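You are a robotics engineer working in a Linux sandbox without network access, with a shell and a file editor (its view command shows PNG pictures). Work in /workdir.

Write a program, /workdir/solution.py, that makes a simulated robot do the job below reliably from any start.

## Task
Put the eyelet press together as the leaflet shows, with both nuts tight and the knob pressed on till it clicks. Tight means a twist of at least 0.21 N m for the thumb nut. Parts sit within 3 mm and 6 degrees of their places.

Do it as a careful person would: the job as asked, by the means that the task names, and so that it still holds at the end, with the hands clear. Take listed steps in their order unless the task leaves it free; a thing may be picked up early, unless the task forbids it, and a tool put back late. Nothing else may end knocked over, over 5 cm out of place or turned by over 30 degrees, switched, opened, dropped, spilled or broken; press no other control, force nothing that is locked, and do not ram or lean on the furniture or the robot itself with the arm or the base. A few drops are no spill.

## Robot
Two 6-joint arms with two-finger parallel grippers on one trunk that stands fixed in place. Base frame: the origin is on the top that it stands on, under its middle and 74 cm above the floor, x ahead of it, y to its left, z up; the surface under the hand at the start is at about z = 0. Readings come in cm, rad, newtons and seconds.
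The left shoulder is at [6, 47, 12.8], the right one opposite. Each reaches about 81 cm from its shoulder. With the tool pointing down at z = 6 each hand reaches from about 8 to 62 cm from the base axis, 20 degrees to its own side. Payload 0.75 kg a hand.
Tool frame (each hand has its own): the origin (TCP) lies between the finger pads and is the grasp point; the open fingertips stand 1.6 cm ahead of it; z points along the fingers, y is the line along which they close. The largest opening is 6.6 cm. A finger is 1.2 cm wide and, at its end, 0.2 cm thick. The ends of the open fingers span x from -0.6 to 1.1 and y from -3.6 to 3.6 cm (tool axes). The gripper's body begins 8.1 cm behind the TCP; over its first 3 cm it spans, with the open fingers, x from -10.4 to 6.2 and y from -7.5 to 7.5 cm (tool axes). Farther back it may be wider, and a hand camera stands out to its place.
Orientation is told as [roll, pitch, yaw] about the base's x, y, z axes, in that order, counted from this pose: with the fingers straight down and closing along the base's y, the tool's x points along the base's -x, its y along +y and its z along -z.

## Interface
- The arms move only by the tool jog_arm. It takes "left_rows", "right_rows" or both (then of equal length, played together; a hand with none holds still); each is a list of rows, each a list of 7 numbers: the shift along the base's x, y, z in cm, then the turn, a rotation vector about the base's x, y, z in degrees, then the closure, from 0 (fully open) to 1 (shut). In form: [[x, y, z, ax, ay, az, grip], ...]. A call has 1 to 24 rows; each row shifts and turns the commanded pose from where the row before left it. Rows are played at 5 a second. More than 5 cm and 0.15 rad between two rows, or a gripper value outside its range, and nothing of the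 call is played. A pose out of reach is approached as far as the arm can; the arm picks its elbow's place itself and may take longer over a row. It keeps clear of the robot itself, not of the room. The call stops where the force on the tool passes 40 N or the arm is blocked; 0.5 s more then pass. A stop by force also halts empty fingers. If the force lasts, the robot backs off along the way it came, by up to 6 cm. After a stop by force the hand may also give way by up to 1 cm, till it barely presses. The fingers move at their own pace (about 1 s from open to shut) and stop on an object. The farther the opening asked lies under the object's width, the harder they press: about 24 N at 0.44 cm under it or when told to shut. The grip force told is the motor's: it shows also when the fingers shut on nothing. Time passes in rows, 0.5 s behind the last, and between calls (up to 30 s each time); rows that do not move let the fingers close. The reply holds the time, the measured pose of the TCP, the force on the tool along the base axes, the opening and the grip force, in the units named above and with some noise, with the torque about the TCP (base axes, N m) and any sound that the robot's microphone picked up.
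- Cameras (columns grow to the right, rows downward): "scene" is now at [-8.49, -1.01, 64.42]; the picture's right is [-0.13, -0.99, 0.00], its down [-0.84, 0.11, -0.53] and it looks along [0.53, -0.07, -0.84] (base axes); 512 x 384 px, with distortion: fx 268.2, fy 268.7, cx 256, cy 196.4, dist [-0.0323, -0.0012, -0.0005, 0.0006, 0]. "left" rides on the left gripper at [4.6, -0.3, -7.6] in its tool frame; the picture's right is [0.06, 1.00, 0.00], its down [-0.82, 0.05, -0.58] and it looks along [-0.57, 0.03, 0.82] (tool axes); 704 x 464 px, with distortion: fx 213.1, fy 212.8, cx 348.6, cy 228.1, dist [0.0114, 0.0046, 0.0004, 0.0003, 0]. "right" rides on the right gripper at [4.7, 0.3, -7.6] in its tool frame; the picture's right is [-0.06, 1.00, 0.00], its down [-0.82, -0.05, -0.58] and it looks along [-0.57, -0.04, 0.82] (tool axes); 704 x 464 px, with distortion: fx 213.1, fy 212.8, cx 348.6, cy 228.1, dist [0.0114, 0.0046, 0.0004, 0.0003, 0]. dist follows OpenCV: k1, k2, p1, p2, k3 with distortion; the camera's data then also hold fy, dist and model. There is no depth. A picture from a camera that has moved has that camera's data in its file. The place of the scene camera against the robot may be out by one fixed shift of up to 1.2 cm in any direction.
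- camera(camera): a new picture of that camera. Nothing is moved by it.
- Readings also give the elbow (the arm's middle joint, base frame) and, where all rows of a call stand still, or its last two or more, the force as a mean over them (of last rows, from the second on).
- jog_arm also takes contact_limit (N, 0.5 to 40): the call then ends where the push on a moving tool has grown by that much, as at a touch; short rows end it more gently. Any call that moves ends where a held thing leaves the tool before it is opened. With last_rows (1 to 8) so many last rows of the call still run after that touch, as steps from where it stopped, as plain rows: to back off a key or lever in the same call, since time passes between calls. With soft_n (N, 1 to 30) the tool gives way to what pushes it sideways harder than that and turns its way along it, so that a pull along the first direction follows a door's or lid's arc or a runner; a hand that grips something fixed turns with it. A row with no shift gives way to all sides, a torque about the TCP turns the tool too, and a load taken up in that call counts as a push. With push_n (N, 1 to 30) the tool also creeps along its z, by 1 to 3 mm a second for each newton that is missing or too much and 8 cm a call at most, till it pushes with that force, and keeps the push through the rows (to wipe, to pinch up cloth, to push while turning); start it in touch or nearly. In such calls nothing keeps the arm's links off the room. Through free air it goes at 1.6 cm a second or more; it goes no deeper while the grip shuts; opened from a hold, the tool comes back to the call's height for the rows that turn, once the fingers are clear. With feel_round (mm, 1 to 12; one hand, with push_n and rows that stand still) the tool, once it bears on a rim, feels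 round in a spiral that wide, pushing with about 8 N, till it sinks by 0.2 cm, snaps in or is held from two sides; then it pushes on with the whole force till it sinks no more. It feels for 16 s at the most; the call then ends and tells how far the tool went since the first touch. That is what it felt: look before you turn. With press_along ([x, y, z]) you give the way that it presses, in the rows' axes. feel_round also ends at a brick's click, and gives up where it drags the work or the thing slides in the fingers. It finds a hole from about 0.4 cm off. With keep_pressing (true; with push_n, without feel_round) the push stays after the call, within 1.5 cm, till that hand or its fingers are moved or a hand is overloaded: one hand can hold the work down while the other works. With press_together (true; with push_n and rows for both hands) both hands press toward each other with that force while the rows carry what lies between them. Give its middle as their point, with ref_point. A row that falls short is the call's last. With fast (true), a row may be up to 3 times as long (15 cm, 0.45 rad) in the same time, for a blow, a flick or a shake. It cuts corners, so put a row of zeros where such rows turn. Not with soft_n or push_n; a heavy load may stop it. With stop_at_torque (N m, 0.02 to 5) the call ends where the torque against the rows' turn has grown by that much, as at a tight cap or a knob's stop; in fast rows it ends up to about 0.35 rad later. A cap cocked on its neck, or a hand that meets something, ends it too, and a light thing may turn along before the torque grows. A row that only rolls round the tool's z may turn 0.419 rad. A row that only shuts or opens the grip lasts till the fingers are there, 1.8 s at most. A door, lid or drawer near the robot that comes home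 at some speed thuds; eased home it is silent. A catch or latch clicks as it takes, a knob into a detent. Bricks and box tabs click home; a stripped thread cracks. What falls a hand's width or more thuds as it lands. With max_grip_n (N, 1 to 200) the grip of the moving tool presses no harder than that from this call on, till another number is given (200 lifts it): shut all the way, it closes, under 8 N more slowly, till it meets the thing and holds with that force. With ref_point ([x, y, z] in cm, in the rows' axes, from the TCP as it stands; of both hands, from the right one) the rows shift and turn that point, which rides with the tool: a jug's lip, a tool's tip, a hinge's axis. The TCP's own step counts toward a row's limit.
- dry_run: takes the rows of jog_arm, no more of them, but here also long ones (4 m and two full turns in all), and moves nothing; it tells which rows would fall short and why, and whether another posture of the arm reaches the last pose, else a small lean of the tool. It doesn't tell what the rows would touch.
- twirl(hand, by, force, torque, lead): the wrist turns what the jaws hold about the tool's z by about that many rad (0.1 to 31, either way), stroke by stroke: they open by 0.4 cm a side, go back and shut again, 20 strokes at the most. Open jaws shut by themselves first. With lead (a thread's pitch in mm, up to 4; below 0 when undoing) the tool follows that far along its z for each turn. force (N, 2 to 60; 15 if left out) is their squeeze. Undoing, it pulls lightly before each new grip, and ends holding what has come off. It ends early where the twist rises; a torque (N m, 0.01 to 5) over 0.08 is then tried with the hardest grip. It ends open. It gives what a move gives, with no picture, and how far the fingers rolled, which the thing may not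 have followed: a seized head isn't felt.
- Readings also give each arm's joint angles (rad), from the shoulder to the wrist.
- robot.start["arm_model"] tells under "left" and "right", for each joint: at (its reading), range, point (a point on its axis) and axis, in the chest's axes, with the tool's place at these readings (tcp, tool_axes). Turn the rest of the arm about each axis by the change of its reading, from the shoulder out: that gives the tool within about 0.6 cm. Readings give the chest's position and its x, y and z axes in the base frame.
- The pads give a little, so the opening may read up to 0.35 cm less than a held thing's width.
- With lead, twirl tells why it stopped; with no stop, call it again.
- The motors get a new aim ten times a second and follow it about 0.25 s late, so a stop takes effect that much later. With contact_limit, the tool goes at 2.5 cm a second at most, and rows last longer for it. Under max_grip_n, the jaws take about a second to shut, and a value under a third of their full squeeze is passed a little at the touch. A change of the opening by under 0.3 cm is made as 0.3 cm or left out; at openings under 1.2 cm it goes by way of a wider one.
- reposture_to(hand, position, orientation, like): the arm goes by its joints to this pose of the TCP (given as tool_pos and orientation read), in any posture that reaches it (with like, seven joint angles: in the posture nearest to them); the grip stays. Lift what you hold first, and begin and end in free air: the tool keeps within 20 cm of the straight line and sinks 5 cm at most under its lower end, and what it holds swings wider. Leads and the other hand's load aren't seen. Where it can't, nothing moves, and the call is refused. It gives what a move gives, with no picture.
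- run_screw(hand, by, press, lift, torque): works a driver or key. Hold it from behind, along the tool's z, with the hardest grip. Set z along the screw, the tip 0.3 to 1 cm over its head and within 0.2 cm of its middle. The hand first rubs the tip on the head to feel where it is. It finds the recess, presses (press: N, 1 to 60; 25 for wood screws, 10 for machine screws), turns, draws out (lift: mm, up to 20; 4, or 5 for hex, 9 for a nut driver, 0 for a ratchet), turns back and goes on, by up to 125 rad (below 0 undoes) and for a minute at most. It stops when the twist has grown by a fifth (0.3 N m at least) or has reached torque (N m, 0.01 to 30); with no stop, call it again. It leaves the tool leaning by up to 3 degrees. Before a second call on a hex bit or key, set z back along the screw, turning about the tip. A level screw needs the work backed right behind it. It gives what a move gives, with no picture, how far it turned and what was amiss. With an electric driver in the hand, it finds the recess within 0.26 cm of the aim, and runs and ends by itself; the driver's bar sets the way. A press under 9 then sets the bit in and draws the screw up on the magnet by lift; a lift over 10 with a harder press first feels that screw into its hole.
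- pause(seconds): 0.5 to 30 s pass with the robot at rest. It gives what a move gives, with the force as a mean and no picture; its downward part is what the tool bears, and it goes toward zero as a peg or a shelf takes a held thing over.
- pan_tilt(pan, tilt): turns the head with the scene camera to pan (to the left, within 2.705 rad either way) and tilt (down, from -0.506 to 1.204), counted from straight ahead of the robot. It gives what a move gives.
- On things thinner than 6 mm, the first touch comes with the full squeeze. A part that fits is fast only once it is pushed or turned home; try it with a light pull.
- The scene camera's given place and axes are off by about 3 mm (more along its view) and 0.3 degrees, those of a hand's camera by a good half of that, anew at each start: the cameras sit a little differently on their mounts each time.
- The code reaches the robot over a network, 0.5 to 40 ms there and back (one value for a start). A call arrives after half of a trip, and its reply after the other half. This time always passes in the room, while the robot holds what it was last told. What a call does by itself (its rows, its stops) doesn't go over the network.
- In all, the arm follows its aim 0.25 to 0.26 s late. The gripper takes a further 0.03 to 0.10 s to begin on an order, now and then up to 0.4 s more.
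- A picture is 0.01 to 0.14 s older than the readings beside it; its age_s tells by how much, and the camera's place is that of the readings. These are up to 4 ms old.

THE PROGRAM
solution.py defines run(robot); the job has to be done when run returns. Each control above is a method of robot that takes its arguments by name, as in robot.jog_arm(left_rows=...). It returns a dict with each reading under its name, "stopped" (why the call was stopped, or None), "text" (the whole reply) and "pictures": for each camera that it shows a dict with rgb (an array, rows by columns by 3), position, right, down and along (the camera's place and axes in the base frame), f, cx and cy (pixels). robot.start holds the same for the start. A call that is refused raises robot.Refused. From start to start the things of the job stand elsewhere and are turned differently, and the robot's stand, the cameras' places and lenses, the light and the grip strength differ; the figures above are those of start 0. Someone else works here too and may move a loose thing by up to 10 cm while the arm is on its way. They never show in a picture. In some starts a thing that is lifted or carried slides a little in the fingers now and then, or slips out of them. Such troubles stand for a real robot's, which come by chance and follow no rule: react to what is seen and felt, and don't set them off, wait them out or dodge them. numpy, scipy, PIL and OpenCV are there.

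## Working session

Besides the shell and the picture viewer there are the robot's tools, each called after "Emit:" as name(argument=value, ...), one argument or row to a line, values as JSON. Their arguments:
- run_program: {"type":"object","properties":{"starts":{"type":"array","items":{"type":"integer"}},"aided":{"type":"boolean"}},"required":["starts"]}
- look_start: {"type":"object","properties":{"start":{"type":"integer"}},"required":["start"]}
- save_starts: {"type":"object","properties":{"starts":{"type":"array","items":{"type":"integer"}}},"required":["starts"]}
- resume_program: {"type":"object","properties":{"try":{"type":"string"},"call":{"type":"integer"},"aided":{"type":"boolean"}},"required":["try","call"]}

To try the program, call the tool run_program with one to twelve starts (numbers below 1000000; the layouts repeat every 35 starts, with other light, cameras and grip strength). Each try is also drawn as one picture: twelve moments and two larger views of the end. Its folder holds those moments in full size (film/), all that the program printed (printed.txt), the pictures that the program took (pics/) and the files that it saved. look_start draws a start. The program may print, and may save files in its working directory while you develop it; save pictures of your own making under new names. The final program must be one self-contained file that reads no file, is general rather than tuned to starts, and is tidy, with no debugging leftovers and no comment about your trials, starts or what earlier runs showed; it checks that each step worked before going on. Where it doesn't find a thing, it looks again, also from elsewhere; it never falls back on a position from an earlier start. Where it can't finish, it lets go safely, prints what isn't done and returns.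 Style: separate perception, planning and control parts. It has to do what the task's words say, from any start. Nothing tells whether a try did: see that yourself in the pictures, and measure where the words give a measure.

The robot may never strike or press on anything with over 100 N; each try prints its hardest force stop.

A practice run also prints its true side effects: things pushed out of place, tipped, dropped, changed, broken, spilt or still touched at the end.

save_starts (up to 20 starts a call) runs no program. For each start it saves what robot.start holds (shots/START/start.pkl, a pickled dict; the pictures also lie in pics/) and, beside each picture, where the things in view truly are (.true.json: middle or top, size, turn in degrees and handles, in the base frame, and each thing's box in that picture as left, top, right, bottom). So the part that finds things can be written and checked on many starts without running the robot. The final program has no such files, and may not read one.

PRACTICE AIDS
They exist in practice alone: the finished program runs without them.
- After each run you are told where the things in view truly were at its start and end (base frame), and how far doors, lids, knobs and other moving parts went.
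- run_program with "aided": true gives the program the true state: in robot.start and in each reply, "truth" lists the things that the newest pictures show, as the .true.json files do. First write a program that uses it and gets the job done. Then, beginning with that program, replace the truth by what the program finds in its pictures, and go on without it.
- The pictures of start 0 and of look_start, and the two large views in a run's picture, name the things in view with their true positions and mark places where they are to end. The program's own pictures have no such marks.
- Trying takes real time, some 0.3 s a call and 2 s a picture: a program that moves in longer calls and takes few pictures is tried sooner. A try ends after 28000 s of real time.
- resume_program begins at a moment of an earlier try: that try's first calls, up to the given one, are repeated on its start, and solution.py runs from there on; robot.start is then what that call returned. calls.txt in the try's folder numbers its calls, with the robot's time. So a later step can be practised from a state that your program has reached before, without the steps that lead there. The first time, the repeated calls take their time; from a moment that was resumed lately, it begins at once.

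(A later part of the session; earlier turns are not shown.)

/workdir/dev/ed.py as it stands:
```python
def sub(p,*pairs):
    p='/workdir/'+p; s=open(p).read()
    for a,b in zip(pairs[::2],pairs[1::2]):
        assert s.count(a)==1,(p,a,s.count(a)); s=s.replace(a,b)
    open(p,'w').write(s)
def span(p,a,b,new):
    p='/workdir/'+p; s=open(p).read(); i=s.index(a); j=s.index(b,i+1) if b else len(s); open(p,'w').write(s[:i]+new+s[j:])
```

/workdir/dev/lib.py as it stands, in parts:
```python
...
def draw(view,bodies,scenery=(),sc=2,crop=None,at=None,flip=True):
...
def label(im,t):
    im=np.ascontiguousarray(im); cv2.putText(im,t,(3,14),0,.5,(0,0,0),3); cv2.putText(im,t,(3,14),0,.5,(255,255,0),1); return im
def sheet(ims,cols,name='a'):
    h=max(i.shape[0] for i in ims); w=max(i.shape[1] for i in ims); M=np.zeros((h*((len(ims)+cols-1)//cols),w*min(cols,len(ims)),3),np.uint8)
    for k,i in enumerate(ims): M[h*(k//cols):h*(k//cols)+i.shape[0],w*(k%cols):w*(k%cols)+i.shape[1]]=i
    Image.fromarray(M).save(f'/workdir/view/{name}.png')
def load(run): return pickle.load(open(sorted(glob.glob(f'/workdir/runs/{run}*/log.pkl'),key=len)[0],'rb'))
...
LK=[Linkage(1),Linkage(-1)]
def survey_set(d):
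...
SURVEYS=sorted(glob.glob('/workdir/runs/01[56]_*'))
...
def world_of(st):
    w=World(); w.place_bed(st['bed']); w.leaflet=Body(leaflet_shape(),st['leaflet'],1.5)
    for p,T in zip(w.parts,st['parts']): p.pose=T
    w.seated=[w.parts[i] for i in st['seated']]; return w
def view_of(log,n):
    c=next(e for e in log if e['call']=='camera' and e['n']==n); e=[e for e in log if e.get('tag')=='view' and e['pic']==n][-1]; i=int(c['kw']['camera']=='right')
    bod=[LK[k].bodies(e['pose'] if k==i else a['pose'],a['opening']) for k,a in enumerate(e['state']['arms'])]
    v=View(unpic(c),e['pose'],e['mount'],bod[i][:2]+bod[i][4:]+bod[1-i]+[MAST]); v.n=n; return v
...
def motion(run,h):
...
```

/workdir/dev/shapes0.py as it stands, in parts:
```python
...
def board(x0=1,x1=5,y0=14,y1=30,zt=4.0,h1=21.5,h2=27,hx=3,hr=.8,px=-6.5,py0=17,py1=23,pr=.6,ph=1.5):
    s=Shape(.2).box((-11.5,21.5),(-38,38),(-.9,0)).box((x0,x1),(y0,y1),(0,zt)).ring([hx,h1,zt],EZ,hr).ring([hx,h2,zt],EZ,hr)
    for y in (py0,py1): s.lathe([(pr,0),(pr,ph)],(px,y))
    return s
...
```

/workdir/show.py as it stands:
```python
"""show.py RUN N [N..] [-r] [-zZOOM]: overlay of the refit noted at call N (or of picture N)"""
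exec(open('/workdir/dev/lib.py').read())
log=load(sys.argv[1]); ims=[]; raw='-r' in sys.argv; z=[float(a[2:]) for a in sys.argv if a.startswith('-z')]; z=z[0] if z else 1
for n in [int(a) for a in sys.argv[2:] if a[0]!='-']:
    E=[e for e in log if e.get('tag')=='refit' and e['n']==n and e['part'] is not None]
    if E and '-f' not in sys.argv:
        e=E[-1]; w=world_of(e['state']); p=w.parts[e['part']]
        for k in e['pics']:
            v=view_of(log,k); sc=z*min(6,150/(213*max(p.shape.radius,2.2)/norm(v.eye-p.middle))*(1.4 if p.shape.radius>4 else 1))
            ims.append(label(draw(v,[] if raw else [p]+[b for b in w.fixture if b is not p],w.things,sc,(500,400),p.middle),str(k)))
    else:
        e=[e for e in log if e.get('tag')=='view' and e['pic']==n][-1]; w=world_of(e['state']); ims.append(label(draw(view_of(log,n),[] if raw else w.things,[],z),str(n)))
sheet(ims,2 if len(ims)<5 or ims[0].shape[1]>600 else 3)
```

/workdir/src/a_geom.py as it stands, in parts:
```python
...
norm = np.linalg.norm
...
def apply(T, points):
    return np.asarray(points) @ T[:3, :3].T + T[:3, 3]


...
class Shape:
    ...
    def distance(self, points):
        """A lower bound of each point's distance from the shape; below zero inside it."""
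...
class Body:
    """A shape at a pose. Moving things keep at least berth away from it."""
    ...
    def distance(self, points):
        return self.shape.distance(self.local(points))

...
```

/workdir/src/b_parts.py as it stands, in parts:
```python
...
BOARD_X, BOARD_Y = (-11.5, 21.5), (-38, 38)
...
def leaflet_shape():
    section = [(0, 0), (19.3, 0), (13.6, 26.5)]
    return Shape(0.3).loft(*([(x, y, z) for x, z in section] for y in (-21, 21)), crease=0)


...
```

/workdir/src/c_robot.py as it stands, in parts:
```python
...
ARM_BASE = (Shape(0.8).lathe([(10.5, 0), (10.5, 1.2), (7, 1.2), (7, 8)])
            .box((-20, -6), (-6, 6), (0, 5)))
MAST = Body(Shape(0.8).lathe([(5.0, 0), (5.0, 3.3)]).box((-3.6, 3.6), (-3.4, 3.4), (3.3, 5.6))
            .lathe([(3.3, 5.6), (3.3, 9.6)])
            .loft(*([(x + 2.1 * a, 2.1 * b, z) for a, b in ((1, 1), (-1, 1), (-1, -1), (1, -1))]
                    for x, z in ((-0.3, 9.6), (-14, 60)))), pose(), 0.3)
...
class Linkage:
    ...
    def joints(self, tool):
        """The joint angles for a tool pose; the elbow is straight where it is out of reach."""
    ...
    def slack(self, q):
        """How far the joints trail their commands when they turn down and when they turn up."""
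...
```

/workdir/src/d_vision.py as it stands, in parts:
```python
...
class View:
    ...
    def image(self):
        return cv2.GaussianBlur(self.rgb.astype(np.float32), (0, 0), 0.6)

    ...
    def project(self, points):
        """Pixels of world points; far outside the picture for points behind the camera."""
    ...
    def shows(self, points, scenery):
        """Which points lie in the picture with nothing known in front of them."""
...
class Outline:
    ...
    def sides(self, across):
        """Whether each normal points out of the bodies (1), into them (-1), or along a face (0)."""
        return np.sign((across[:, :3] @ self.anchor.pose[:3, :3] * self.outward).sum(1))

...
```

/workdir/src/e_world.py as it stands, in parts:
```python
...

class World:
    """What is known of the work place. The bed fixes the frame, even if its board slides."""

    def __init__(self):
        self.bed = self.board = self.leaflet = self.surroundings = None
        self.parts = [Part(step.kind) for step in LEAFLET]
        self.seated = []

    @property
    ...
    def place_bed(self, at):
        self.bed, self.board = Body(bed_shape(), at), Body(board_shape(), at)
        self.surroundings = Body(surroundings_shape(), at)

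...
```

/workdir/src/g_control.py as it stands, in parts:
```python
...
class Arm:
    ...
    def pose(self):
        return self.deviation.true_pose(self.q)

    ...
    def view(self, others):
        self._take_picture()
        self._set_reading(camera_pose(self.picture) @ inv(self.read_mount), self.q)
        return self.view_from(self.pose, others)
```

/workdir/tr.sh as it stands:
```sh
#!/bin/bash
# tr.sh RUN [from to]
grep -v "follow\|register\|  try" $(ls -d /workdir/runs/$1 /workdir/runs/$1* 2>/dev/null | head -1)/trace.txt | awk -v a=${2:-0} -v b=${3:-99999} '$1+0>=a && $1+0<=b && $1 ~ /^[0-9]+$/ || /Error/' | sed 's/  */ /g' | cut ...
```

```bash
cd /workdir && export W=125; for s in 9 14; do ./tr.sh 031_start$s | grep "refit press head\|refit cam" | tail -5; ./tr.sh 031_start$s | sed -n '/STEP 11/,/MISHAP/p' | sed 's/ | [-0-9. ]* F.*//' | awk '/aim/{a=$NF; next} /slide/{printf "%s>%s  ", a, $NF; next} {print}'; done
```

```text
263 refit press head [ 0.1 -0.3 -0.1 mm -0.1 -0.1 -0.2] 0.72 at [ -0.5 1.0 165.8 mm -0.9 -0.1 -0.1] [262, 263]
283 refit press head [ 1.5 0.0 1.6 mm -0.4 -0.0 0.0] 0.78 at [ 0.6 0.1 112.2 mm -0.0 -0.1 0.1] [282, 283]
567 refit cam lever [ -0.4 0.4 0.2 mm -0.0 -0.0 -0.2] 0.78 at [ 83.6 -169.6 0.2 mm -0.0 -0.0 39.8] [567]
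579 refit cam lever [ -0.4 -1.6 1.2 mm -0.2 -0.4 0.1] 0.73 at [ 0.7 -0.5 193.1 mm -0.5 -0.1 0.2] [578, 579]
596 refit cam lever [ 0.5 1.0 1.1 mm -0.5 -0.2 0.4] 0.74 at [ 0.4 0.3 146.8 mm -0.2 -0.3 0.3] [595, 596]
596 STEP 11 pivot pin real 1588
596 plan R 0.0 | [ 30.7 -23.7 2.6] lean 36 az -5 q5 -66 | [25.6 1.8 17.8] lean 18 az 55 q5 -108 Seat 0.9s
597 opening right 2.70 -> 2.74
599 refit pivot pin [ -2.3 2.2 -0.6 mm -1.6 0.1 3.4] 0.81 at [ 71.8 -260.4 34.6 mm -1.7 -116.0 0.0] [599]
-7,5,3>-1,-1,2  604 opening right 0.00 -> 1.48
610 refit pivot pin [ 1.1 -0.4 -0.1 mm 0.0 0.2 -0.3] 0.79 at [-41.1 -1.4 164.5 mm -0.3 -90.1 0.0] [609, 610]
-2,-4,7>-1,13,49  -6,4,-6>-12,9,47  3,-1,6>1,15,49  626 refit pivot pin [ -0.2 0.3 -0.4 mm -0.0 -0.0 -0.1] 0.82 at [-27.2 3.3 160.9 mm -0.2 -90.0 0.0] [625, 626]
-1,5,1>2,9,41  -0,6,7>2,9,36  -7,-3,-1>-2,13,44  641 refit pivot pin [ 0.2 -0.1 0.7 mm 0.0 -0.2 -0.1] 0.80 at [-25.2 1.9 161.2 mm 0.2 -90.0 0.0] [640, 641]
2,6,11>-0,14,39  3,-5,4>4,11,35  2,-1,1>7,8,33  658 refit pivot pin [ -0.2 0.1 -0.2 mm 0.0 -0.2 0.1] 0.80 at [-25.4 1.7 161.0 mm 0.4 -89.9 0.0] [657, 658]
-4,2,-2>5,16,37  6,3,1>7,11,35  3,4,-3>4,17,43  670 !! MISHAP the pivot pin would not go in
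239 refit press head [ 0.0 -0.5 0.4 mm 0.0 0.0 0.0] 0.73 at [ -1.3 -1.4 161.1 mm -1.1 0.4 0.1] [238, 239]
249 refit press head [ -0.1 -0.4 -0.7 mm -0.5 0.0 0.0] 0.68 at [ -0.8 -0.5 111.7 mm -0.1 -0.0 0.0] [248, 249]
506 refit cam lever [ 0.0 -0.2 -0.2 mm -0.0 -0.1 -0.1] 0.70 at [103.0 88.8 -0.2 mm 0.0 -0.1 -58.1] [506]
515 refit cam lever [ -0.0 -0.0 -0.2 mm 0.0 0.3 0.1] 0.72 at [ 1.3 -1.2 195.3 mm -0.0 0.4 0.2] [514, 515]
531 refit cam lever [ 0.0 0.6 0.4 mm 0.1 0.1 -0.1] 0.68 at [ -0.6 -0.2 146.2 mm -0.2 0.1 0.2] [530, 531]
531 STEP 11 pivot pin real 1432
531 plan R 0.0 | [ 30.8 -23.9 2.6] lean 37 az -2 q5 -65 | [25.5 1.7 17.8] lean 18 az 56 q5 -108 Seat 0.9s
532 opening right 2.70 -> 2.70
534 refit pivot pin [ -3.4 0.6 -0.3 mm -0.4 0.0 0.8] 0.76 at [ 71.5 -260.5 36.5 mm -2.0 -117.0 0.0] [534]
-11,6,-2>-3,1,-3  539 opening right 0.00 -> 1.46
543 opening left 6.60 -> 6.59
546 refit pivot pin [ -1.8 0.6 -2.3 mm -0.0 0.3 0.1] 0.79 at [-42.6 1.9 158.6 mm 0.6 -90.1 0.0] [545, 546]
-2,2,4>-9,25,58  -5,1,1>-8,20,56  -2,-1,3>10,11,40  560 refit pivot pin [ 0.2 0.1 -0.1 mm -0.0 0.1 -0.0] 0.79 at [-27.2 0.6 160.0 mm 0.4 -89.8 0.0] [559, 560]
-8,-0,-1>-6,22,56  -2,4,3>9,13,40  1,4,1>11,14,38  573 refit pivot pin [ -0.3 -0.0 -0.1 mm -0.0 0.0 -0.1] 0.79 at [-27.4 -0.1 160.5 mm 0.6 -90.0 -0.0] [572, 573]
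3,-2,0>12,14,42  2,7,-4>8,17,46  -2,-4,1>-7,18,60  585 refit pivot pin [ 0.3 -0.0 -0.0 mm -0.0 0.1 0.0] 0.78 at [-28.9 1.4 157.9 mm 0.6 -89.5 -0.0] [584, 585]
2,5,-2>9,20,45  -6,2,6>-14,20,57  -3,-3,-4>9,14,37  595 !! MISHAP the pivot pin would not go in
```

```bash
cd /workdir && cat > dev/t32.py <<'E'
exec(open('/workdir/dev/lib.py').read())
run,h,a,b=sys.argv[1],sys.argv[2],int(sys.argv[3]),int(sys.argv[4]); L=LK[h=='right']; q0=None
for Cs,q,res,e in motion(run,h):
    if a<=e['n']<=b:
        q0=q if q0 is None else q0
        print(e['n'],len(Cs),'dq',((q-q0)*1e3).round().astype(int),'lag',((L.joints(Cs[-1])-q)*1e3).round(1),'F',e['r'][h+'_ft_force'])
print((L.slack(q0)*1e3).round(1))
E
python3 dev/t32.py 031_start14 right 547 570; python3 show.py 031_start14 560 573 -z1.6
```

```text
547 3 dq [0 0 0 0 0 0] lag [ -6.5 -10.3 -18.9   0.5   4.7  -5.3] F [-2.7, -4.7, -1.6]
548 6 dq [-14   3  -7   0   1 -20] lag [ -8.1  -8.1 -20.1   5.2   4.   -2. ] F [-1.4, -3.5, -1.4]
549 6 dq [-15   4 -10   5   5 -15] lag [ -8.1  -8.8 -18.9   3.6   2.5  -5. ] F [-1.3, -4.3, -1.3]
550 2 dq [-21  12 -22  16   8 -30] lag [-18.3 -10.2 -17.   -2.1   0.7  -7. ] F [-4.4, -4.6, -1.2]
551 2 dq [ -7  10 -14  14   7 -17] lag [  3.1 -33.8  -3.   -1.7  -1.    6.4] F [2.1, 3.8, -0.1]
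552 6 dq [-16   6 -12   7   7 -16] lag [ -6.7  -9.1 -18.9   0.6   3.3  -3.9] F [-1.3, -4.4, -1.3]
553 2 dq [-22  12 -23  17  10 -31] lag [-17.3  -8.7 -19.   -3.7   1.8  -7.3] F [-3.3, -4.2, -1.9]
554 2 dq [ -9  10 -14  16   7 -16] lag [  4.5 -34.4  -3.   -3.7   0.3   5.5] F [1.5, 3.8, 0.0]
555 6 dq [-16   8 -17   7   8 -17] lag [ -6.1 -11.3 -14.5  -0.6   2.   -3.8] F [-0.7, -1.3, 0.1]
556 6 dq [-17   4 -11  10   7 -20] lag [ -5.1  -8.4 -18.6  -4.6   3.2  -0.5] F [-1.0, -4.5, -1.8]
557 2 dq [-26  10 -25  20  13 -36] lag [-12.4  -7.3 -15.4  -8.1  -1.6  -3.1] F [-4.2, -7.0, 0.1]
558 2 dq [-10   5 -12   9   7 -17] lag [  2.5 -32.9  -6.1   2.7   3.6   2.3] F [2.1, 5.1, 0.2]
561 2 dq [ 2 -2  4 -3  0 -2] lag [  4.1 -32.1  -5.5  -2.9   4.4   8.8] F [1.8, 4.9, -0.1]
562 6 dq [-14   6 -10   3   7 -15] lag [ -6.9 -10.6 -17.4  -1.    2.3  -4.4] F [-1.5, -4.0, -2.0]
563 6 dq [-17   5 -10   7   7 -20] lag [ -4.6 -10.4 -17.9  -5.    2.8  -0. ] F [-0.5, -3.9, -2.3]
564 2 dq [-22  11 -21  17   9 -35] lag [-15.6  -9.7 -17.1  -9.3   1.6  -2.7] F [-2.9, -5.0, -1.8]
565 2 dq [ -3   7  -8   3   3 -13] lag [  0.1 -33.3  -6.7   4.    3.8  -0. ] F [1.7, 5.0, 0.1]
566 6 dq [-12   6 -11  -1   6 -14] lag [ -8.  -10.5 -18.5   1.5   4.4  -4.1] F [-1.6, -4.1, -1.7]
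567 2 dq [-22  10 -22   9  11 -30] lag [-14.3  -7.8 -17.3  -4.3   0.4  -5.7] F [-4.4, -5.9, -0.1]
568 2 dq [ -5   7 -14  -4   8 -11] lag [  1.  -34.9  -2.4   4.5   2.    1. ] F [2.2, 6.5, 0.9]
569 6 dq [-12   3  -8  -2   4 -17] lag [ -8.5  -9.4 -20.3   3.3   6.5  -2.2] F [-1.5, -3.7, -0.9]
570 2 dq [-22   7 -18   7   8 -33] lag [-15.3  -6.7 -19.9  -1.2   4.1  -3.9] F [-3.0, -4.4, -0.7]
[[ -5.9 -30.2 -18.6  -2.6  -3.1  -4.8]
 [  5.9  -7.5  -1.9   0.8   0.9   4.8]]
```

View /workdir/view/a.png

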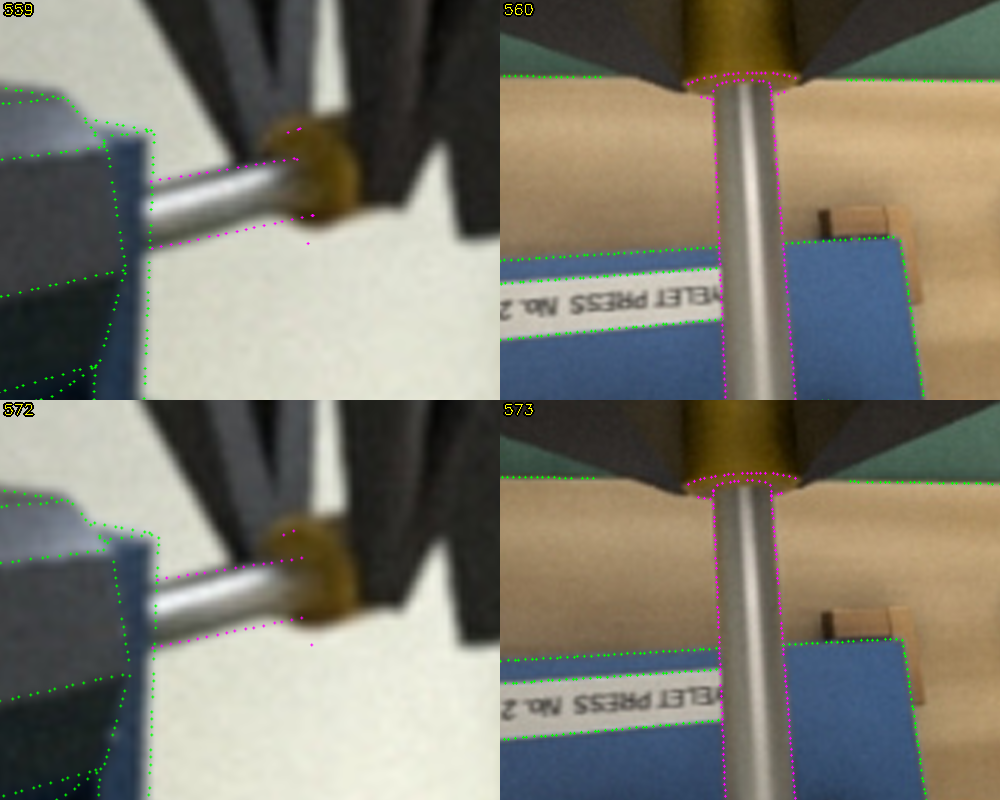

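```bash
cd /workdir && export W=140; ./tr.sh 031_start4 150 160; ./tr.sh 031_start4 209 218;  ./tr.sh 031_start4 550 588 | grep -v "aim\|slide"; ./tr.sh 031_start34 82 91; grep -E "^(60[3-5]) " runs/031_start26/trace.txt | sed 's/  */ /g'; python3 show.py 031_start4 159 212 554 588
```

```text
155 slide 1,-2,788 5,2,712 2,1,634 2,-6,558 -1,0,485 -1,2,409 -3,-8,338 -4,-7,255 -4,-2,188 -6,-4,109 -7,-2,36 -9,-6,-4 | -0.2 -0.0 0.4 F 0.
156 TRUTH return spring [24.0, -9.2, 6.0] -> [24.0, -9.3, 5.4] 0 75.0
156 opening right 2.94 -> 2.92
159 refit return spring [ 1.7 0.1 -1.3 mm 0.2 -0.0 0.0] 0.68 at [ 0.8 -62.5 19.6 mm -0.0 -0.0 0.0] [158, 159]
159 !! MISHAP the return spring does not sit in its place
210 refit return spring [ 0.6 -0.7 -1.5 mm -0.0 -0.3 0.0] 0.62 at [ -0.1 -61.9 20.2 mm -0.3 -0.3 0.0] [209, 210]
210 STEP 4 ram bar real 455
210 plan L 0.5 | [31.2 31.6 3. ] lean 10 az -4 q5 -37 | [24. -3. 9.8] lean 10 az -90 q5 22 Seat 1.1s
211 opening left 4.30 -> 4.36
212 TRUTH ram bar [31.2, 31.6, 1.7] -> [34.1, 30.5, 1.7] 0 176.0
213 TRUTH ram bar [34.1, 30.5, 1.7] -> [34.6, 30.3, 1.7] 1 176.0
213 refit ram bar [ 2.4 -8.5 -0.2 mm 0.0 -0.0 -0.0] 0.49 at [ 74.4 337.5 -0.2 mm -0.0 -0.0 86.0] [213]
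214 TRUTH ram bar [34.6, 30.3, 1.7] -> [37.2, 29.2, 1.7] 0 176.0
215 aim -1,2,0 | 0.0 0.2 0.2 F 1.3 -0.8 1.3
217 slide 12,-9,132 67,-45,119 | -1.3 -1.4 0.1 F -10.3 5.6 29.9
218 TRUTH ram bar [37.2, 29.2, 1.7] -> [37.9, 28.7, 1.7] 0 178.0
218 opening left 0.00 -> 0.83
218 !! MISHAP the fingers missed the ram bar
552 refit thumb nut [ -0.0 -0.6 -7.5 mm 0.2 0.1 0.0] 0.82 at [ 0.0 -62.3 130.3 mm 0.2 -0.1 0.0] [551, 552]
552 STEP 9 plunger real 1561
552 plan L 0.5 | [45.6 21.3 2.3] lean 23 az -1 q5 126 | [36.3 -8. 6.2] lean 60 az -105 q5 102 Station 10.4s
553 opening left 3.20 -> 3.20
555 refit plunger [ -2.4 1.0 -0.0 mm 0.1 0.0 1.0] 0.42 at [265.4 243.6 -3.1 mm 0.0 -83.0 0.0] [555]
560 opening left 0.00 -> 1.04
560 !! MISHAP the fingers missed the plunger
561 opening left 1.89 -> 1.87
569 plan L 0.5 | [45.6 21.3 2.3] lean 23 az -1 q5 126 | [36.3 -8. 6.2] lean 60 az -105 q5 102 Station 7.7s
570 opening left 3.20 -> 3.17
572 refit plunger [ 2.1 4.0 0.1 mm -0.2 0.0 -1.7] 0.40 at [269.9 246.6 -2.9 mm -4.0 -82.9 0.0] [572]
577 opening left 0.00 -> 1.04
577 !! MISHAP the fingers missed the plunger
578 opening left 1.89 -> 1.87
585 plan L 0.0 | [45.9 21.7 1.9] lean 23 az -3 q5 129 | [36.2 -8.3 6. ] lean 60 az -105 q5 102 Station 9.0s
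586 opening left 3.20 -> 3.17
588 refit plunger [ 1.5 -3.6 -0.0 mm -0.0 -0.0 -0.4] 0.32 at [270.3 241.1 -3.1 mm -4.9 -82.9 0.0] [588]
588 !! MISHAP the plunger is not where it was
588 !! MISHAP the plunger could not be fitted
588 Traceback (most recent call last):
588 END real 1695 s, in calls 1612 s
83 refit edge guide [ -0.2 0.7 0.4 mm -0.4 0.1 -0.0] 0.79 at [ 38.2 -0.2 22.0 mm -0.4 -0.2 0.6] [82, 83]
83 STEP 1 bottom die real 284
83 plan R 0.5 | [31.8 7.8 7. ] lean 20 az 45 q5 25 | [28.7 -8. 5.2] lean 20 az 0 q5 80 Seat 1.5s
84 opening right 3.90 -> 3.90
86 refit bottom die [ -0.1 0.1 -0.1 mm 0.0 0.0 0.0] 0.55 at [ 29.9 160.1 25.9 mm 0.0 0.0 0.0] [86]
88 aim 7,0,5 | 0.1 0.0 -0.4 F -1.0 -5.1 0.2
90 > jog_arm right hand out of reach, approached as far as the arm can: row 2 (row 2: the arm would meet the other arm; short by 0.6 cm and 
90 slide 7,16,145 1,7,119 | 0.2 -0.3 0.0 F -2.6 -4.3 -0.2
91 opening right 0.00 -> 0.00
91 !! MISHAP the fingers missed the bottom die
604 follow right 31 [ -1.5 -0.2 -2.5 mm -0.4 0.0 0.4]
605 register [ 0.6 1.2 -0.5 mm 0.0 0.1 0.1] 0.60 246
605 refit lever knob [ 0.7 -0.9 -0.3 mm -0.0 -0.0 1.5] 0.37 at [-186.3 -297.1 5.6 mm -3.9 -90.0 0.0] [605]
605 !! MISHAP the lever knob is not where it wasTraceback (most recent call last):
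  File "/workdir/show.py", line 12, in <module>
    e=[e for e in log if e.get('tag')=='view' and e['pic']==n][-1]; w=world_of(e['state']); ims.append(label(draw(view_of(log,n),[] if raw else w.things,[],z),str(n)))
      ~~~~~~~~~~~~~~~~~~~~~~~~~~~~~~~~~~~~~~~~~~~~~~~~~~~~~~~~^^^^
IndexError: list index out of range
```

```bash
cd /workdir && cat > show.py <<'E'
"""show.py RUN N [N..] [RUN2 N..] [-r] [-zZOOM]: overlay of the refit noted at call N (or of picture N)"""
exec(open('/workdir/dev/lib.py').read())
ims=[]; raw='-r' in sys.argv; z=[float(a[2:]) for a in sys.argv if a.startswith('-z')]; z=z[0] if z else 1
for a in [a for a in sys.argv[1:] if a[0]!='-']:
    if a[0]=='0' or '_' in a: log=load(a); continue
    n=int(a); E=[e for e in log if e.get('tag')=='refit' and e['n']==n and e['part'] is not None]
    if E and '-f' not in sys.argv:
        e=E[-1]; w=world_of(e['state']); p=w.parts[e['part']]
        for k in e['pics']:
            v=view_of(log,k); sc=z*min(6,110/(213*max(p.shape.radius,2.2)/norm(v.eye-p.middle))*(1.4 if p.shape.radius>4 else 1))
            ims.append(label(draw(v,[] if raw else [p]+[b for b in w.fixture if b is not p],w.things,sc,(400,330),p.middle),str(k)))
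    else:
        e=[e for e in log if e.get('tag')=='view' and e['pic']==n][-1]; w=world_of(e['state']); ims.append(label(draw(view_of(log,n),[] if raw else w.things,[],z),str(n)))
sheet(ims,2 if len(ims) in(2,4) or ims[0].shape[1]>600 else 3)
E
python3 show.py 031_start4 213 555 588 031_start26 605 031_start34 86 031_start1 17; grep -h "  > " runs/031_*/trace.txt | sed 's/^[0-9]* *> //; s/[0-9.]\+/N/g' | cut -c1-200 | sort | uniq -c | sort -rn | head -12
```

```text
     15 jog_arm stopped in row N (right hand): the held thing left the tool; the commanded pose is now the measured one
      3 jog_arm heard: snap
      2 jog_arm stopped in row N (left hand): the held thing left the tool; the commanded pose is now the measured one
      1 jog_arm right hand out of reach, approached as far as the arm can: row N (row N: the arm would meet the other arm; short by N cm and N rad)
```

View /workdir/view/a.png

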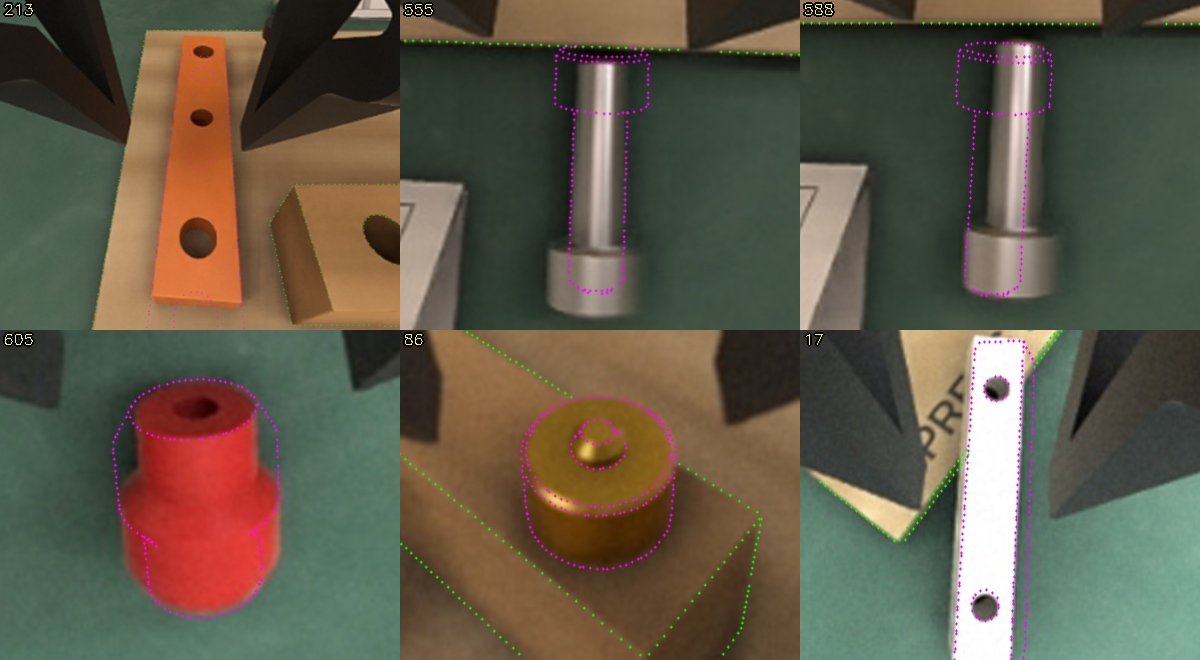

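```bash
cd /workdir && python3 - <<'E'
exec(open('dev/ed.py').read())
sub('src/e_world.py','class World:','''# Tints as log(red / green) and log(blue / green), once the board has been scaled to BOARD_RGB.
BOARD_RGB = np.array([190, 155, 110])
PALETTE = {
    "bench": [(0.18, -0.31), (0.3, -0.5), (-0.24, -0.17), (-0.08, -0.28)],
    "brass": [(0.03, -0.55), (0.25, -0.9), (0.45, -1.3)],
    "orange": [(0.55, -0.65)],
    "red": [(0.9, -0.15)],
    "blue": [(-0.27, 0.25)],
    "grey": [(0.03, -0.08)],
}
COLOURS = list(PALETTE)


class ColourMap:
    """The colour, out of the palette, and the brightness of every pixel of a view."""

    def __init__(self, view, board, scenery):
        self.view = view
        wood = apply(board.pose, list(itertools.product(np.arange(*BOARD_X), np.arange(*BOARD_Y), [0.05])))
        wood = view.image[self.pixels(wood[view.shows(wood, scenery)])]
        rgb = view.image * (BOARD_RGB / np.median(wood + 1, 0) if len(wood) else 1) + 8
        tints = np.log(rgb[..., ::2] / rgb[..., 1:2])
        distances = [np.min([norm(tints - tint, axis=2) for tint in PALETTE[name]], 0) for name in COLOURS]
        self.colour, self.brightness = np.argmin(distances, 0), rgb[..., 1]

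    def pixels(self, points):
        """The rows and columns where points appear."""
        return tuple(np.rint(self.view.project(points)).astype(int).T[::-1])


@dataclass(eq=False)
class Blob:
    """A piece of space that has one colour from all sides."""

    colour: str
    points: np.ndarray


def find_blobs(maps, bed, scenery):
    pitch = 0.5
    grid = np.stack(np.meshgrid(np.arange(-36, 36, pitch), np.arange(-58, 58, pitch),
                                [-0.2, 0.7, 1.4, 2.8, 3.6, 4.4, 5.0], indexing="ij"), axis=-1)
    points = apply(bed.pose, grid.reshape(-1, 3))
    votes = np.zeros((len(points), len(COLOURS)), int)
    for each in maps:
        seen = np.flatnonzero(votes[:, 0] < 0.3 * len(maps) + 1)
        seen = seen[each.view.shows(points[seen], scenery)]
        votes[seen, each.colour[each.pixels(points[seen])]] += 1
    clear = votes.max(1) >= np.maximum(0.7 * votes.sum(1), 2)
    colour = np.where(clear, votes.argmax(1), 0)
    for body in scenery:
        filled = np.flatnonzero(colour)
        colour[filled[body.distance(points[filled]) < 0.55]] = 0
    colour, points, blobs = colour.reshape(grid.shape[:3]), points.reshape(grid.shape), []
    for index, name in enumerate(COLOURS[1:], 1):
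        count, labels = cv2.connectedComponents((colour == index).any(2).astype(np.uint8))
        blobs += [Blob(name, points[(colour == index) & (labels == label)[..., None]])
                  for label in range(1, count)]
    return sorted((blob for blob in blobs if len(blob.points) >= 5), key=lambda blob: -len(blob.points))


class World:''')
E
cat > dev/t33.py <<'E'
exec(open('/workdir/dev/lib.py').read())
ims=[]
for d in SURVEYS:
    s,B,sc,views,truth=survey_set(d); w=World(); w.place_bed(B); w.leaflet=Body(leaflet_shape(),B@pose([23.8,0,-.9])); t=time.time()
    scn=w.things+[w.surroundings,MAST]+[Body(ARM_BASE,pose([6,y,0])) for y in (47,-47)]
    maps=[ColourMap(v,w.board,w.things) for v in views]; bl=find_blobs(maps,w.bed,scn); out=[]; used=set()
    for k,c,ti,y in truth:
        near=[b for b in bl if norm((b.points-c)[:,:2],axis=1).min()<1.5]; used|=set(near); out.append(k.name.split()[-1][:4]+':'+'+'.join('%s%d(%.1f)'%(b.colour[:2],len(b.points),norm((b.points.mean(0)-c)[:2])) for b in near))
    print(s,'%.0fs'%(time.time()-t),' '.join(out),'| extra',[(b.colour[:2],len(b.points),*b.points.mean(0).round().astype(int).tolist()) for b in bl if b not in used])
    if s in(9,18,34):
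        for m in (maps[2],maps[-1]): ims.append(np.array([[255,255,255],[220,200,0],[255,120,0],[255,0,0],[0,0,255],[90,90,90]],np.uint8)[m.colour][::-1,::-1]//2+m.view.rgb[::-1,::-1]//2)
sheet(ims,2)
E
python3 dev/t33.py | tr -d "' " | cut -c1-420
```

```text
97sdie:br25(0.2)guid:gr153(0.0)spri:gr60(0.3)spri:gr3287(14.4)bar:or548(0.6)die:gr25(0.1)head:bl1280(1.8)plun:gr23(0.3)leve:gr59(0.9)pin:gr12(1.1)+bl10(0.8)nut:br40(0.2)nut:br19(0.6)knob:gr2145(7.9)+re266(1.5)|extra[(bl,1834,29,1,5),(gr,1562,53,4,5),(br,1129,18,-53,5),(gr,1124,38,55,5),(bl,937,51,-40,4),(re,564,62,-36,5),(gr,292,60,-21,3),(gr,217,3,-3,4),(gr,86,25,1,4),(gr,31,56,-38,5),(gr,28,23,1,4),(gr,18,38,-32,2)
16sdie:br25(0.1)guid:gr5197(12.2)spri:gr114(0.1)spri:gr103(0.6)bar:or617(0.3)die:gr26(0.1)head:bl2826(4.7)plun:gr40(0.3)leve:gr31(0.1)pin:bl26(1.3)+gr14(1.4)nut:br50(0.1)nut:br45(0.1)knob:re114(0.1)|extra[(gr,1972,53,-3,4),(bl,1855,29,-8,5),(gr,1097,38,47,5),(gr,916,11,-40,4),(br,913,17,-62,5),(re,497,62,-45,4),(gr,193,3,3,4),(bl,91,40,-35,6),(gr,89,25,-8,4),(gr,62,58,14,4),(gr,27,23,-8,4),(gr,25,45,-40,2),(br,21,31,
126sdie:br25(0.1)guid:gr229(2.0)spri:gr229(3.0)spri:gr74(0.2)bar:or582(1.2)die:gr27(0.1)head:bl3324(4.1)plun:gr12(0.1)leve:gr43(0.2)pin:nut:br39(0.1)nut:br51(0.2)knob:gr2115(8.7)+re98(0.1)|extra[(gr,3246,14,45,5),(gr,2057,53,3,4),(bl,1799,29,2,5),(gr,1209,38,56,5),(br,902,17,-53,5),(re,289,62,-37,4),(gr,179,5,1,5),(gr,135,24,2,4),(gr,25,56,-38,5),(bl,22,53,-10,5),(br,17,32,-24,2),(gr,12,-4,-24,6),(bl,10,54,-7,4),(gr,
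136sdie:br22(0.2)guid:gr185(0.1)spri:gr311(3.0)spri:gr311(1.6)bar:or486(0.1)die:gr23(0.2)head:bl3425(3.5)plun:gr20(0.4)leve:gr70(1.0)pin:gr9(1.3)nut:br30(0.2)nut:br37(0.4)knob:re173(1.7)|extra[(gr,5387,12,39,5),(gr,2351,53,-6,4),(bl,1813,29,-9,5),(gr,1303,38,45,5),(br,1131,17,-63,5),(gr,914,11,-40,4),(re,495,62,-46,4),(gr,231,4,-3,4),(gr,97,25,-9,4),(gr,65,56,-47,5),(gr,30,23,-8,4),(bl,19,40,-35,6),(bl,15,53,-20,5),(
186sdie:br24(0.1)guid:gr326(2.1)spri:gr80(0.1)spri:gr98(0.1)bar:or558(0.5)die:gr14(0.1)head:bl3026(4.3)plun:gr16(0.2)leve:gr37(0.4)pin:gr9(1.2)nut:br106(2.2)nut:br106(3.0)knob:re86(0.4)|extra[(gr,2836,15,46,5),(gr,2631,53,2,4),(gr,2280,10,-37,4),(bl,1818,29,2,5),(gr,1229,38,56,5),(br,1002,18,-53,5),(re,292,62,-35,5),(gr,242,5,-1,4),(gr,116,25,2,4),(re,107,20,-39,1),(bl,26,54,-7,4),(gr,21,56,-37,4),(br,16,32,-24,2),(b
26sdie:br23(0.2)guid:gr2936(13.4)spri:gr41(0.1)spri:gr99(0.1)bar:or265(4.0)die:gr34(0.3)head:bl1370(0.6)plun:gr8(0.1)leve:gr45(0.2)pin:nut:br45(0.1)nut:br51(0.1)knob:re99(0.2)|extra[(gr,2777,53,10,4),(gr,2095,8,-37,4),(bl,1838,28,2,5),(gr,1124,37,56,5),(bl,813,50,-39,5),(br,800,17,-52,5),(re,605,60,-35,4),(gr,108,23,2,4),(gr,51,-4,58,6),(or,36,29,36,2),(bl,35,53,-10,4),(gr,27,4,1,5),(gr,26,2,5,3),(gr,23,-5,-54,6),(gr
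246sdie:br23(0.2)guid:gr84(0.6)spri:gr1763(5.4)spri:gr124(0.2)bar:or596(0.8)die:gr23(0.2)head:bl1638(1.2)plun:gr15(0.0)leve:gr31(0.3)pin:bl39(0.6)+gr10(1.6)nut:br47(0.0)nut:br51(0.1)knob:re95(0.1)|extra[(gr,2540,10,-37,4),(gr,2421,54,12,4),(bl,1852,29,2,5),(gr,1281,19,56,5),(gr,1259,37,57,5),(br,1230,17,-52,5),(bl,856,51,-38,5),(re,520,62,-34,4),(gr,87,25,2,4),(gr,75,5,0,5),(gr,61,64,35,5),(bl,60,54,-6,4),(bl,40,38,-
266sdie:br28(0.1)guid:gr410(4.1)spri:gr1809(9.7)spri:gr410(4.1)bar:or328(0.9)die:gr30(0.4)head:bl1449(1.8)plun:gr11(0.1)leve:gr17(0.3)pin:gr8(1.8)nut:br48(0.2)nut:br48(0.1)knob:re91(0.1)|extra[(gr,2422,4,-38,4),(gr,1979,42,5,4),(bl,1842,18,2,5),(gr,1259,27,56,5),(bl,942,41,-39,5),(re,604,52,-35,5),(gr,237,1,-5,5),(gr,198,-6,58,6),(gr,155,13,58,5),(gr,123,14,2,4),(gr,115,1,5,5),(br,105,13,-54,5),(br,46,-3,-54,6),(gr,2
316sdie:br27(0.0)guid:gr200(0.1)spri:gr1826(11.0)spri:gr1826(7.7)bar:or562(1.3)die:gr8(0.0)head:bl1401(1.7)plun:gr18(0.4)leve:pin:gr12(1.9)nut:gr212(4.0)+br45(0.4)nut:br37(0.1)knob:re89(0.1)|extra[(gr,2406,4,-37,4),(gr,2123,41,4,4),(bl,1804,17,2,5),(gr,1343,27,56,5),(bl,920,39,-39,5),(gr,334,-2,3,4),(gr,218,46,25,3),(gr,161,-5,58,6),(re,145,51,-37,5),(gr,130,13,2,4),(gr,110,13,58,5),(br,86,13,-54,5),(br,68,-4,-54,6),
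336sdie:br25(0.1)guid:gr91(0.5)spri:gr108(0.2)spri:gr1810(9.1)bar:or645(0.7)die:gr11(0.2)head:bl3032(4.6)plun:gr22(0.2)leve:gr37(0.2)pin:gr5(1.6)nut:br43(0.3)nut:br38(0.1)knob:gr1906(8.4)+re171(1.7)|extra[(gr,3091,53,9,4),(bl,1860,29,1,5),(gr,1274,19,55,5),(gr,1245,38,55,5),(br,997,17,-53,5),(re,166,63,-38,5),(gr,110,5,-1,5),(gr,89,25,1,4),(gr,66,64,33,5),(bl,50,54,-10,5),(bl,40,54,-5,4),(gr,25,23,1,4),(gr,23,56,-38,
346sdie:br24(0.1)guid:gr5703(9.2)spri:gr68(0.2)spri:gr117(0.3)bar:or511(0.7)die:gr27(0.2)head:bl2541(6.0)plun:gr21(0.5)leve:gr40(0.4)pin:gr22(1.2)+bl9(1.3)nut:br42(0.1)nut:br49(0.1)knob:re211(2.5)|extra[(gr,2401,54,-13,4),(bl,1852,30,-8,5),(gr,1357,39,46,5),(br,1247,18,-63,5),(gr,1016,12,-41,4),(gr,253,5,-2,4),(re,140,62,-46,5),(gr,91,26,-8,4),(bl,38,41,-35,5),(bl,34,54,-20,4),(gr,32,2,5,4),(gr,31,24,-9,4),(gr,28,57,
46sdie:br28(0.1)guid:gr3638(12.5)spri:gr51(0.1)spri:gr125(0.1)bar:or398(0.6)die:gr18(0.2)head:bl2872(5.2)plun:gr1919(21.8)leve:gr1919(14.2)pin:nut:br23(0.5)nut:br48(0.1)knob:re110(0.1)|extra[(bl,1851,23,-3,5),(gr,1463,6,-39,4),(gr,1149,32,52,5),(br,270,15,-58,5),(re,252,57,-41,4),(gr,141,1,-5,5),(gr,113,19,-2,4),(re,51,54,-34,6),(bl,33,48,-13,5),(gr,32,2,-29,6),(br,23,26,-29,2),(gr,23,2,5,4),(gr,16,37,-30,2),(gr,10,5
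76sdie:br27(0.1)guid:gr133(1.4)spri:gr99(0.4)spri:gr3992(15.2)bar:or763(0.5)die:gr15(0.1)head:bl2890(4.7)plun:gr22(0.2)leve:gr29(0.3)pin:gr5(1.4)nut:br50(0.1)nut:br49(0.1)knob:re103(0.0)|extra[(gr,1974,52,1,4),(bl,1852,28,-3,5),(gr,1313,9,-38,4),(gr,1125,37,52,5),(br,897,17,-57,5),(re,634,60,-39,5),(gr,86,24,-2,4),(bl,62,53,-13,5),(gr,54,2,-5,4),(re,39,5,-26,5),(bl,34,39,-29,5),(gr,34,-1,6,2),(re,30,3,-36,1),(gr,24,4
```

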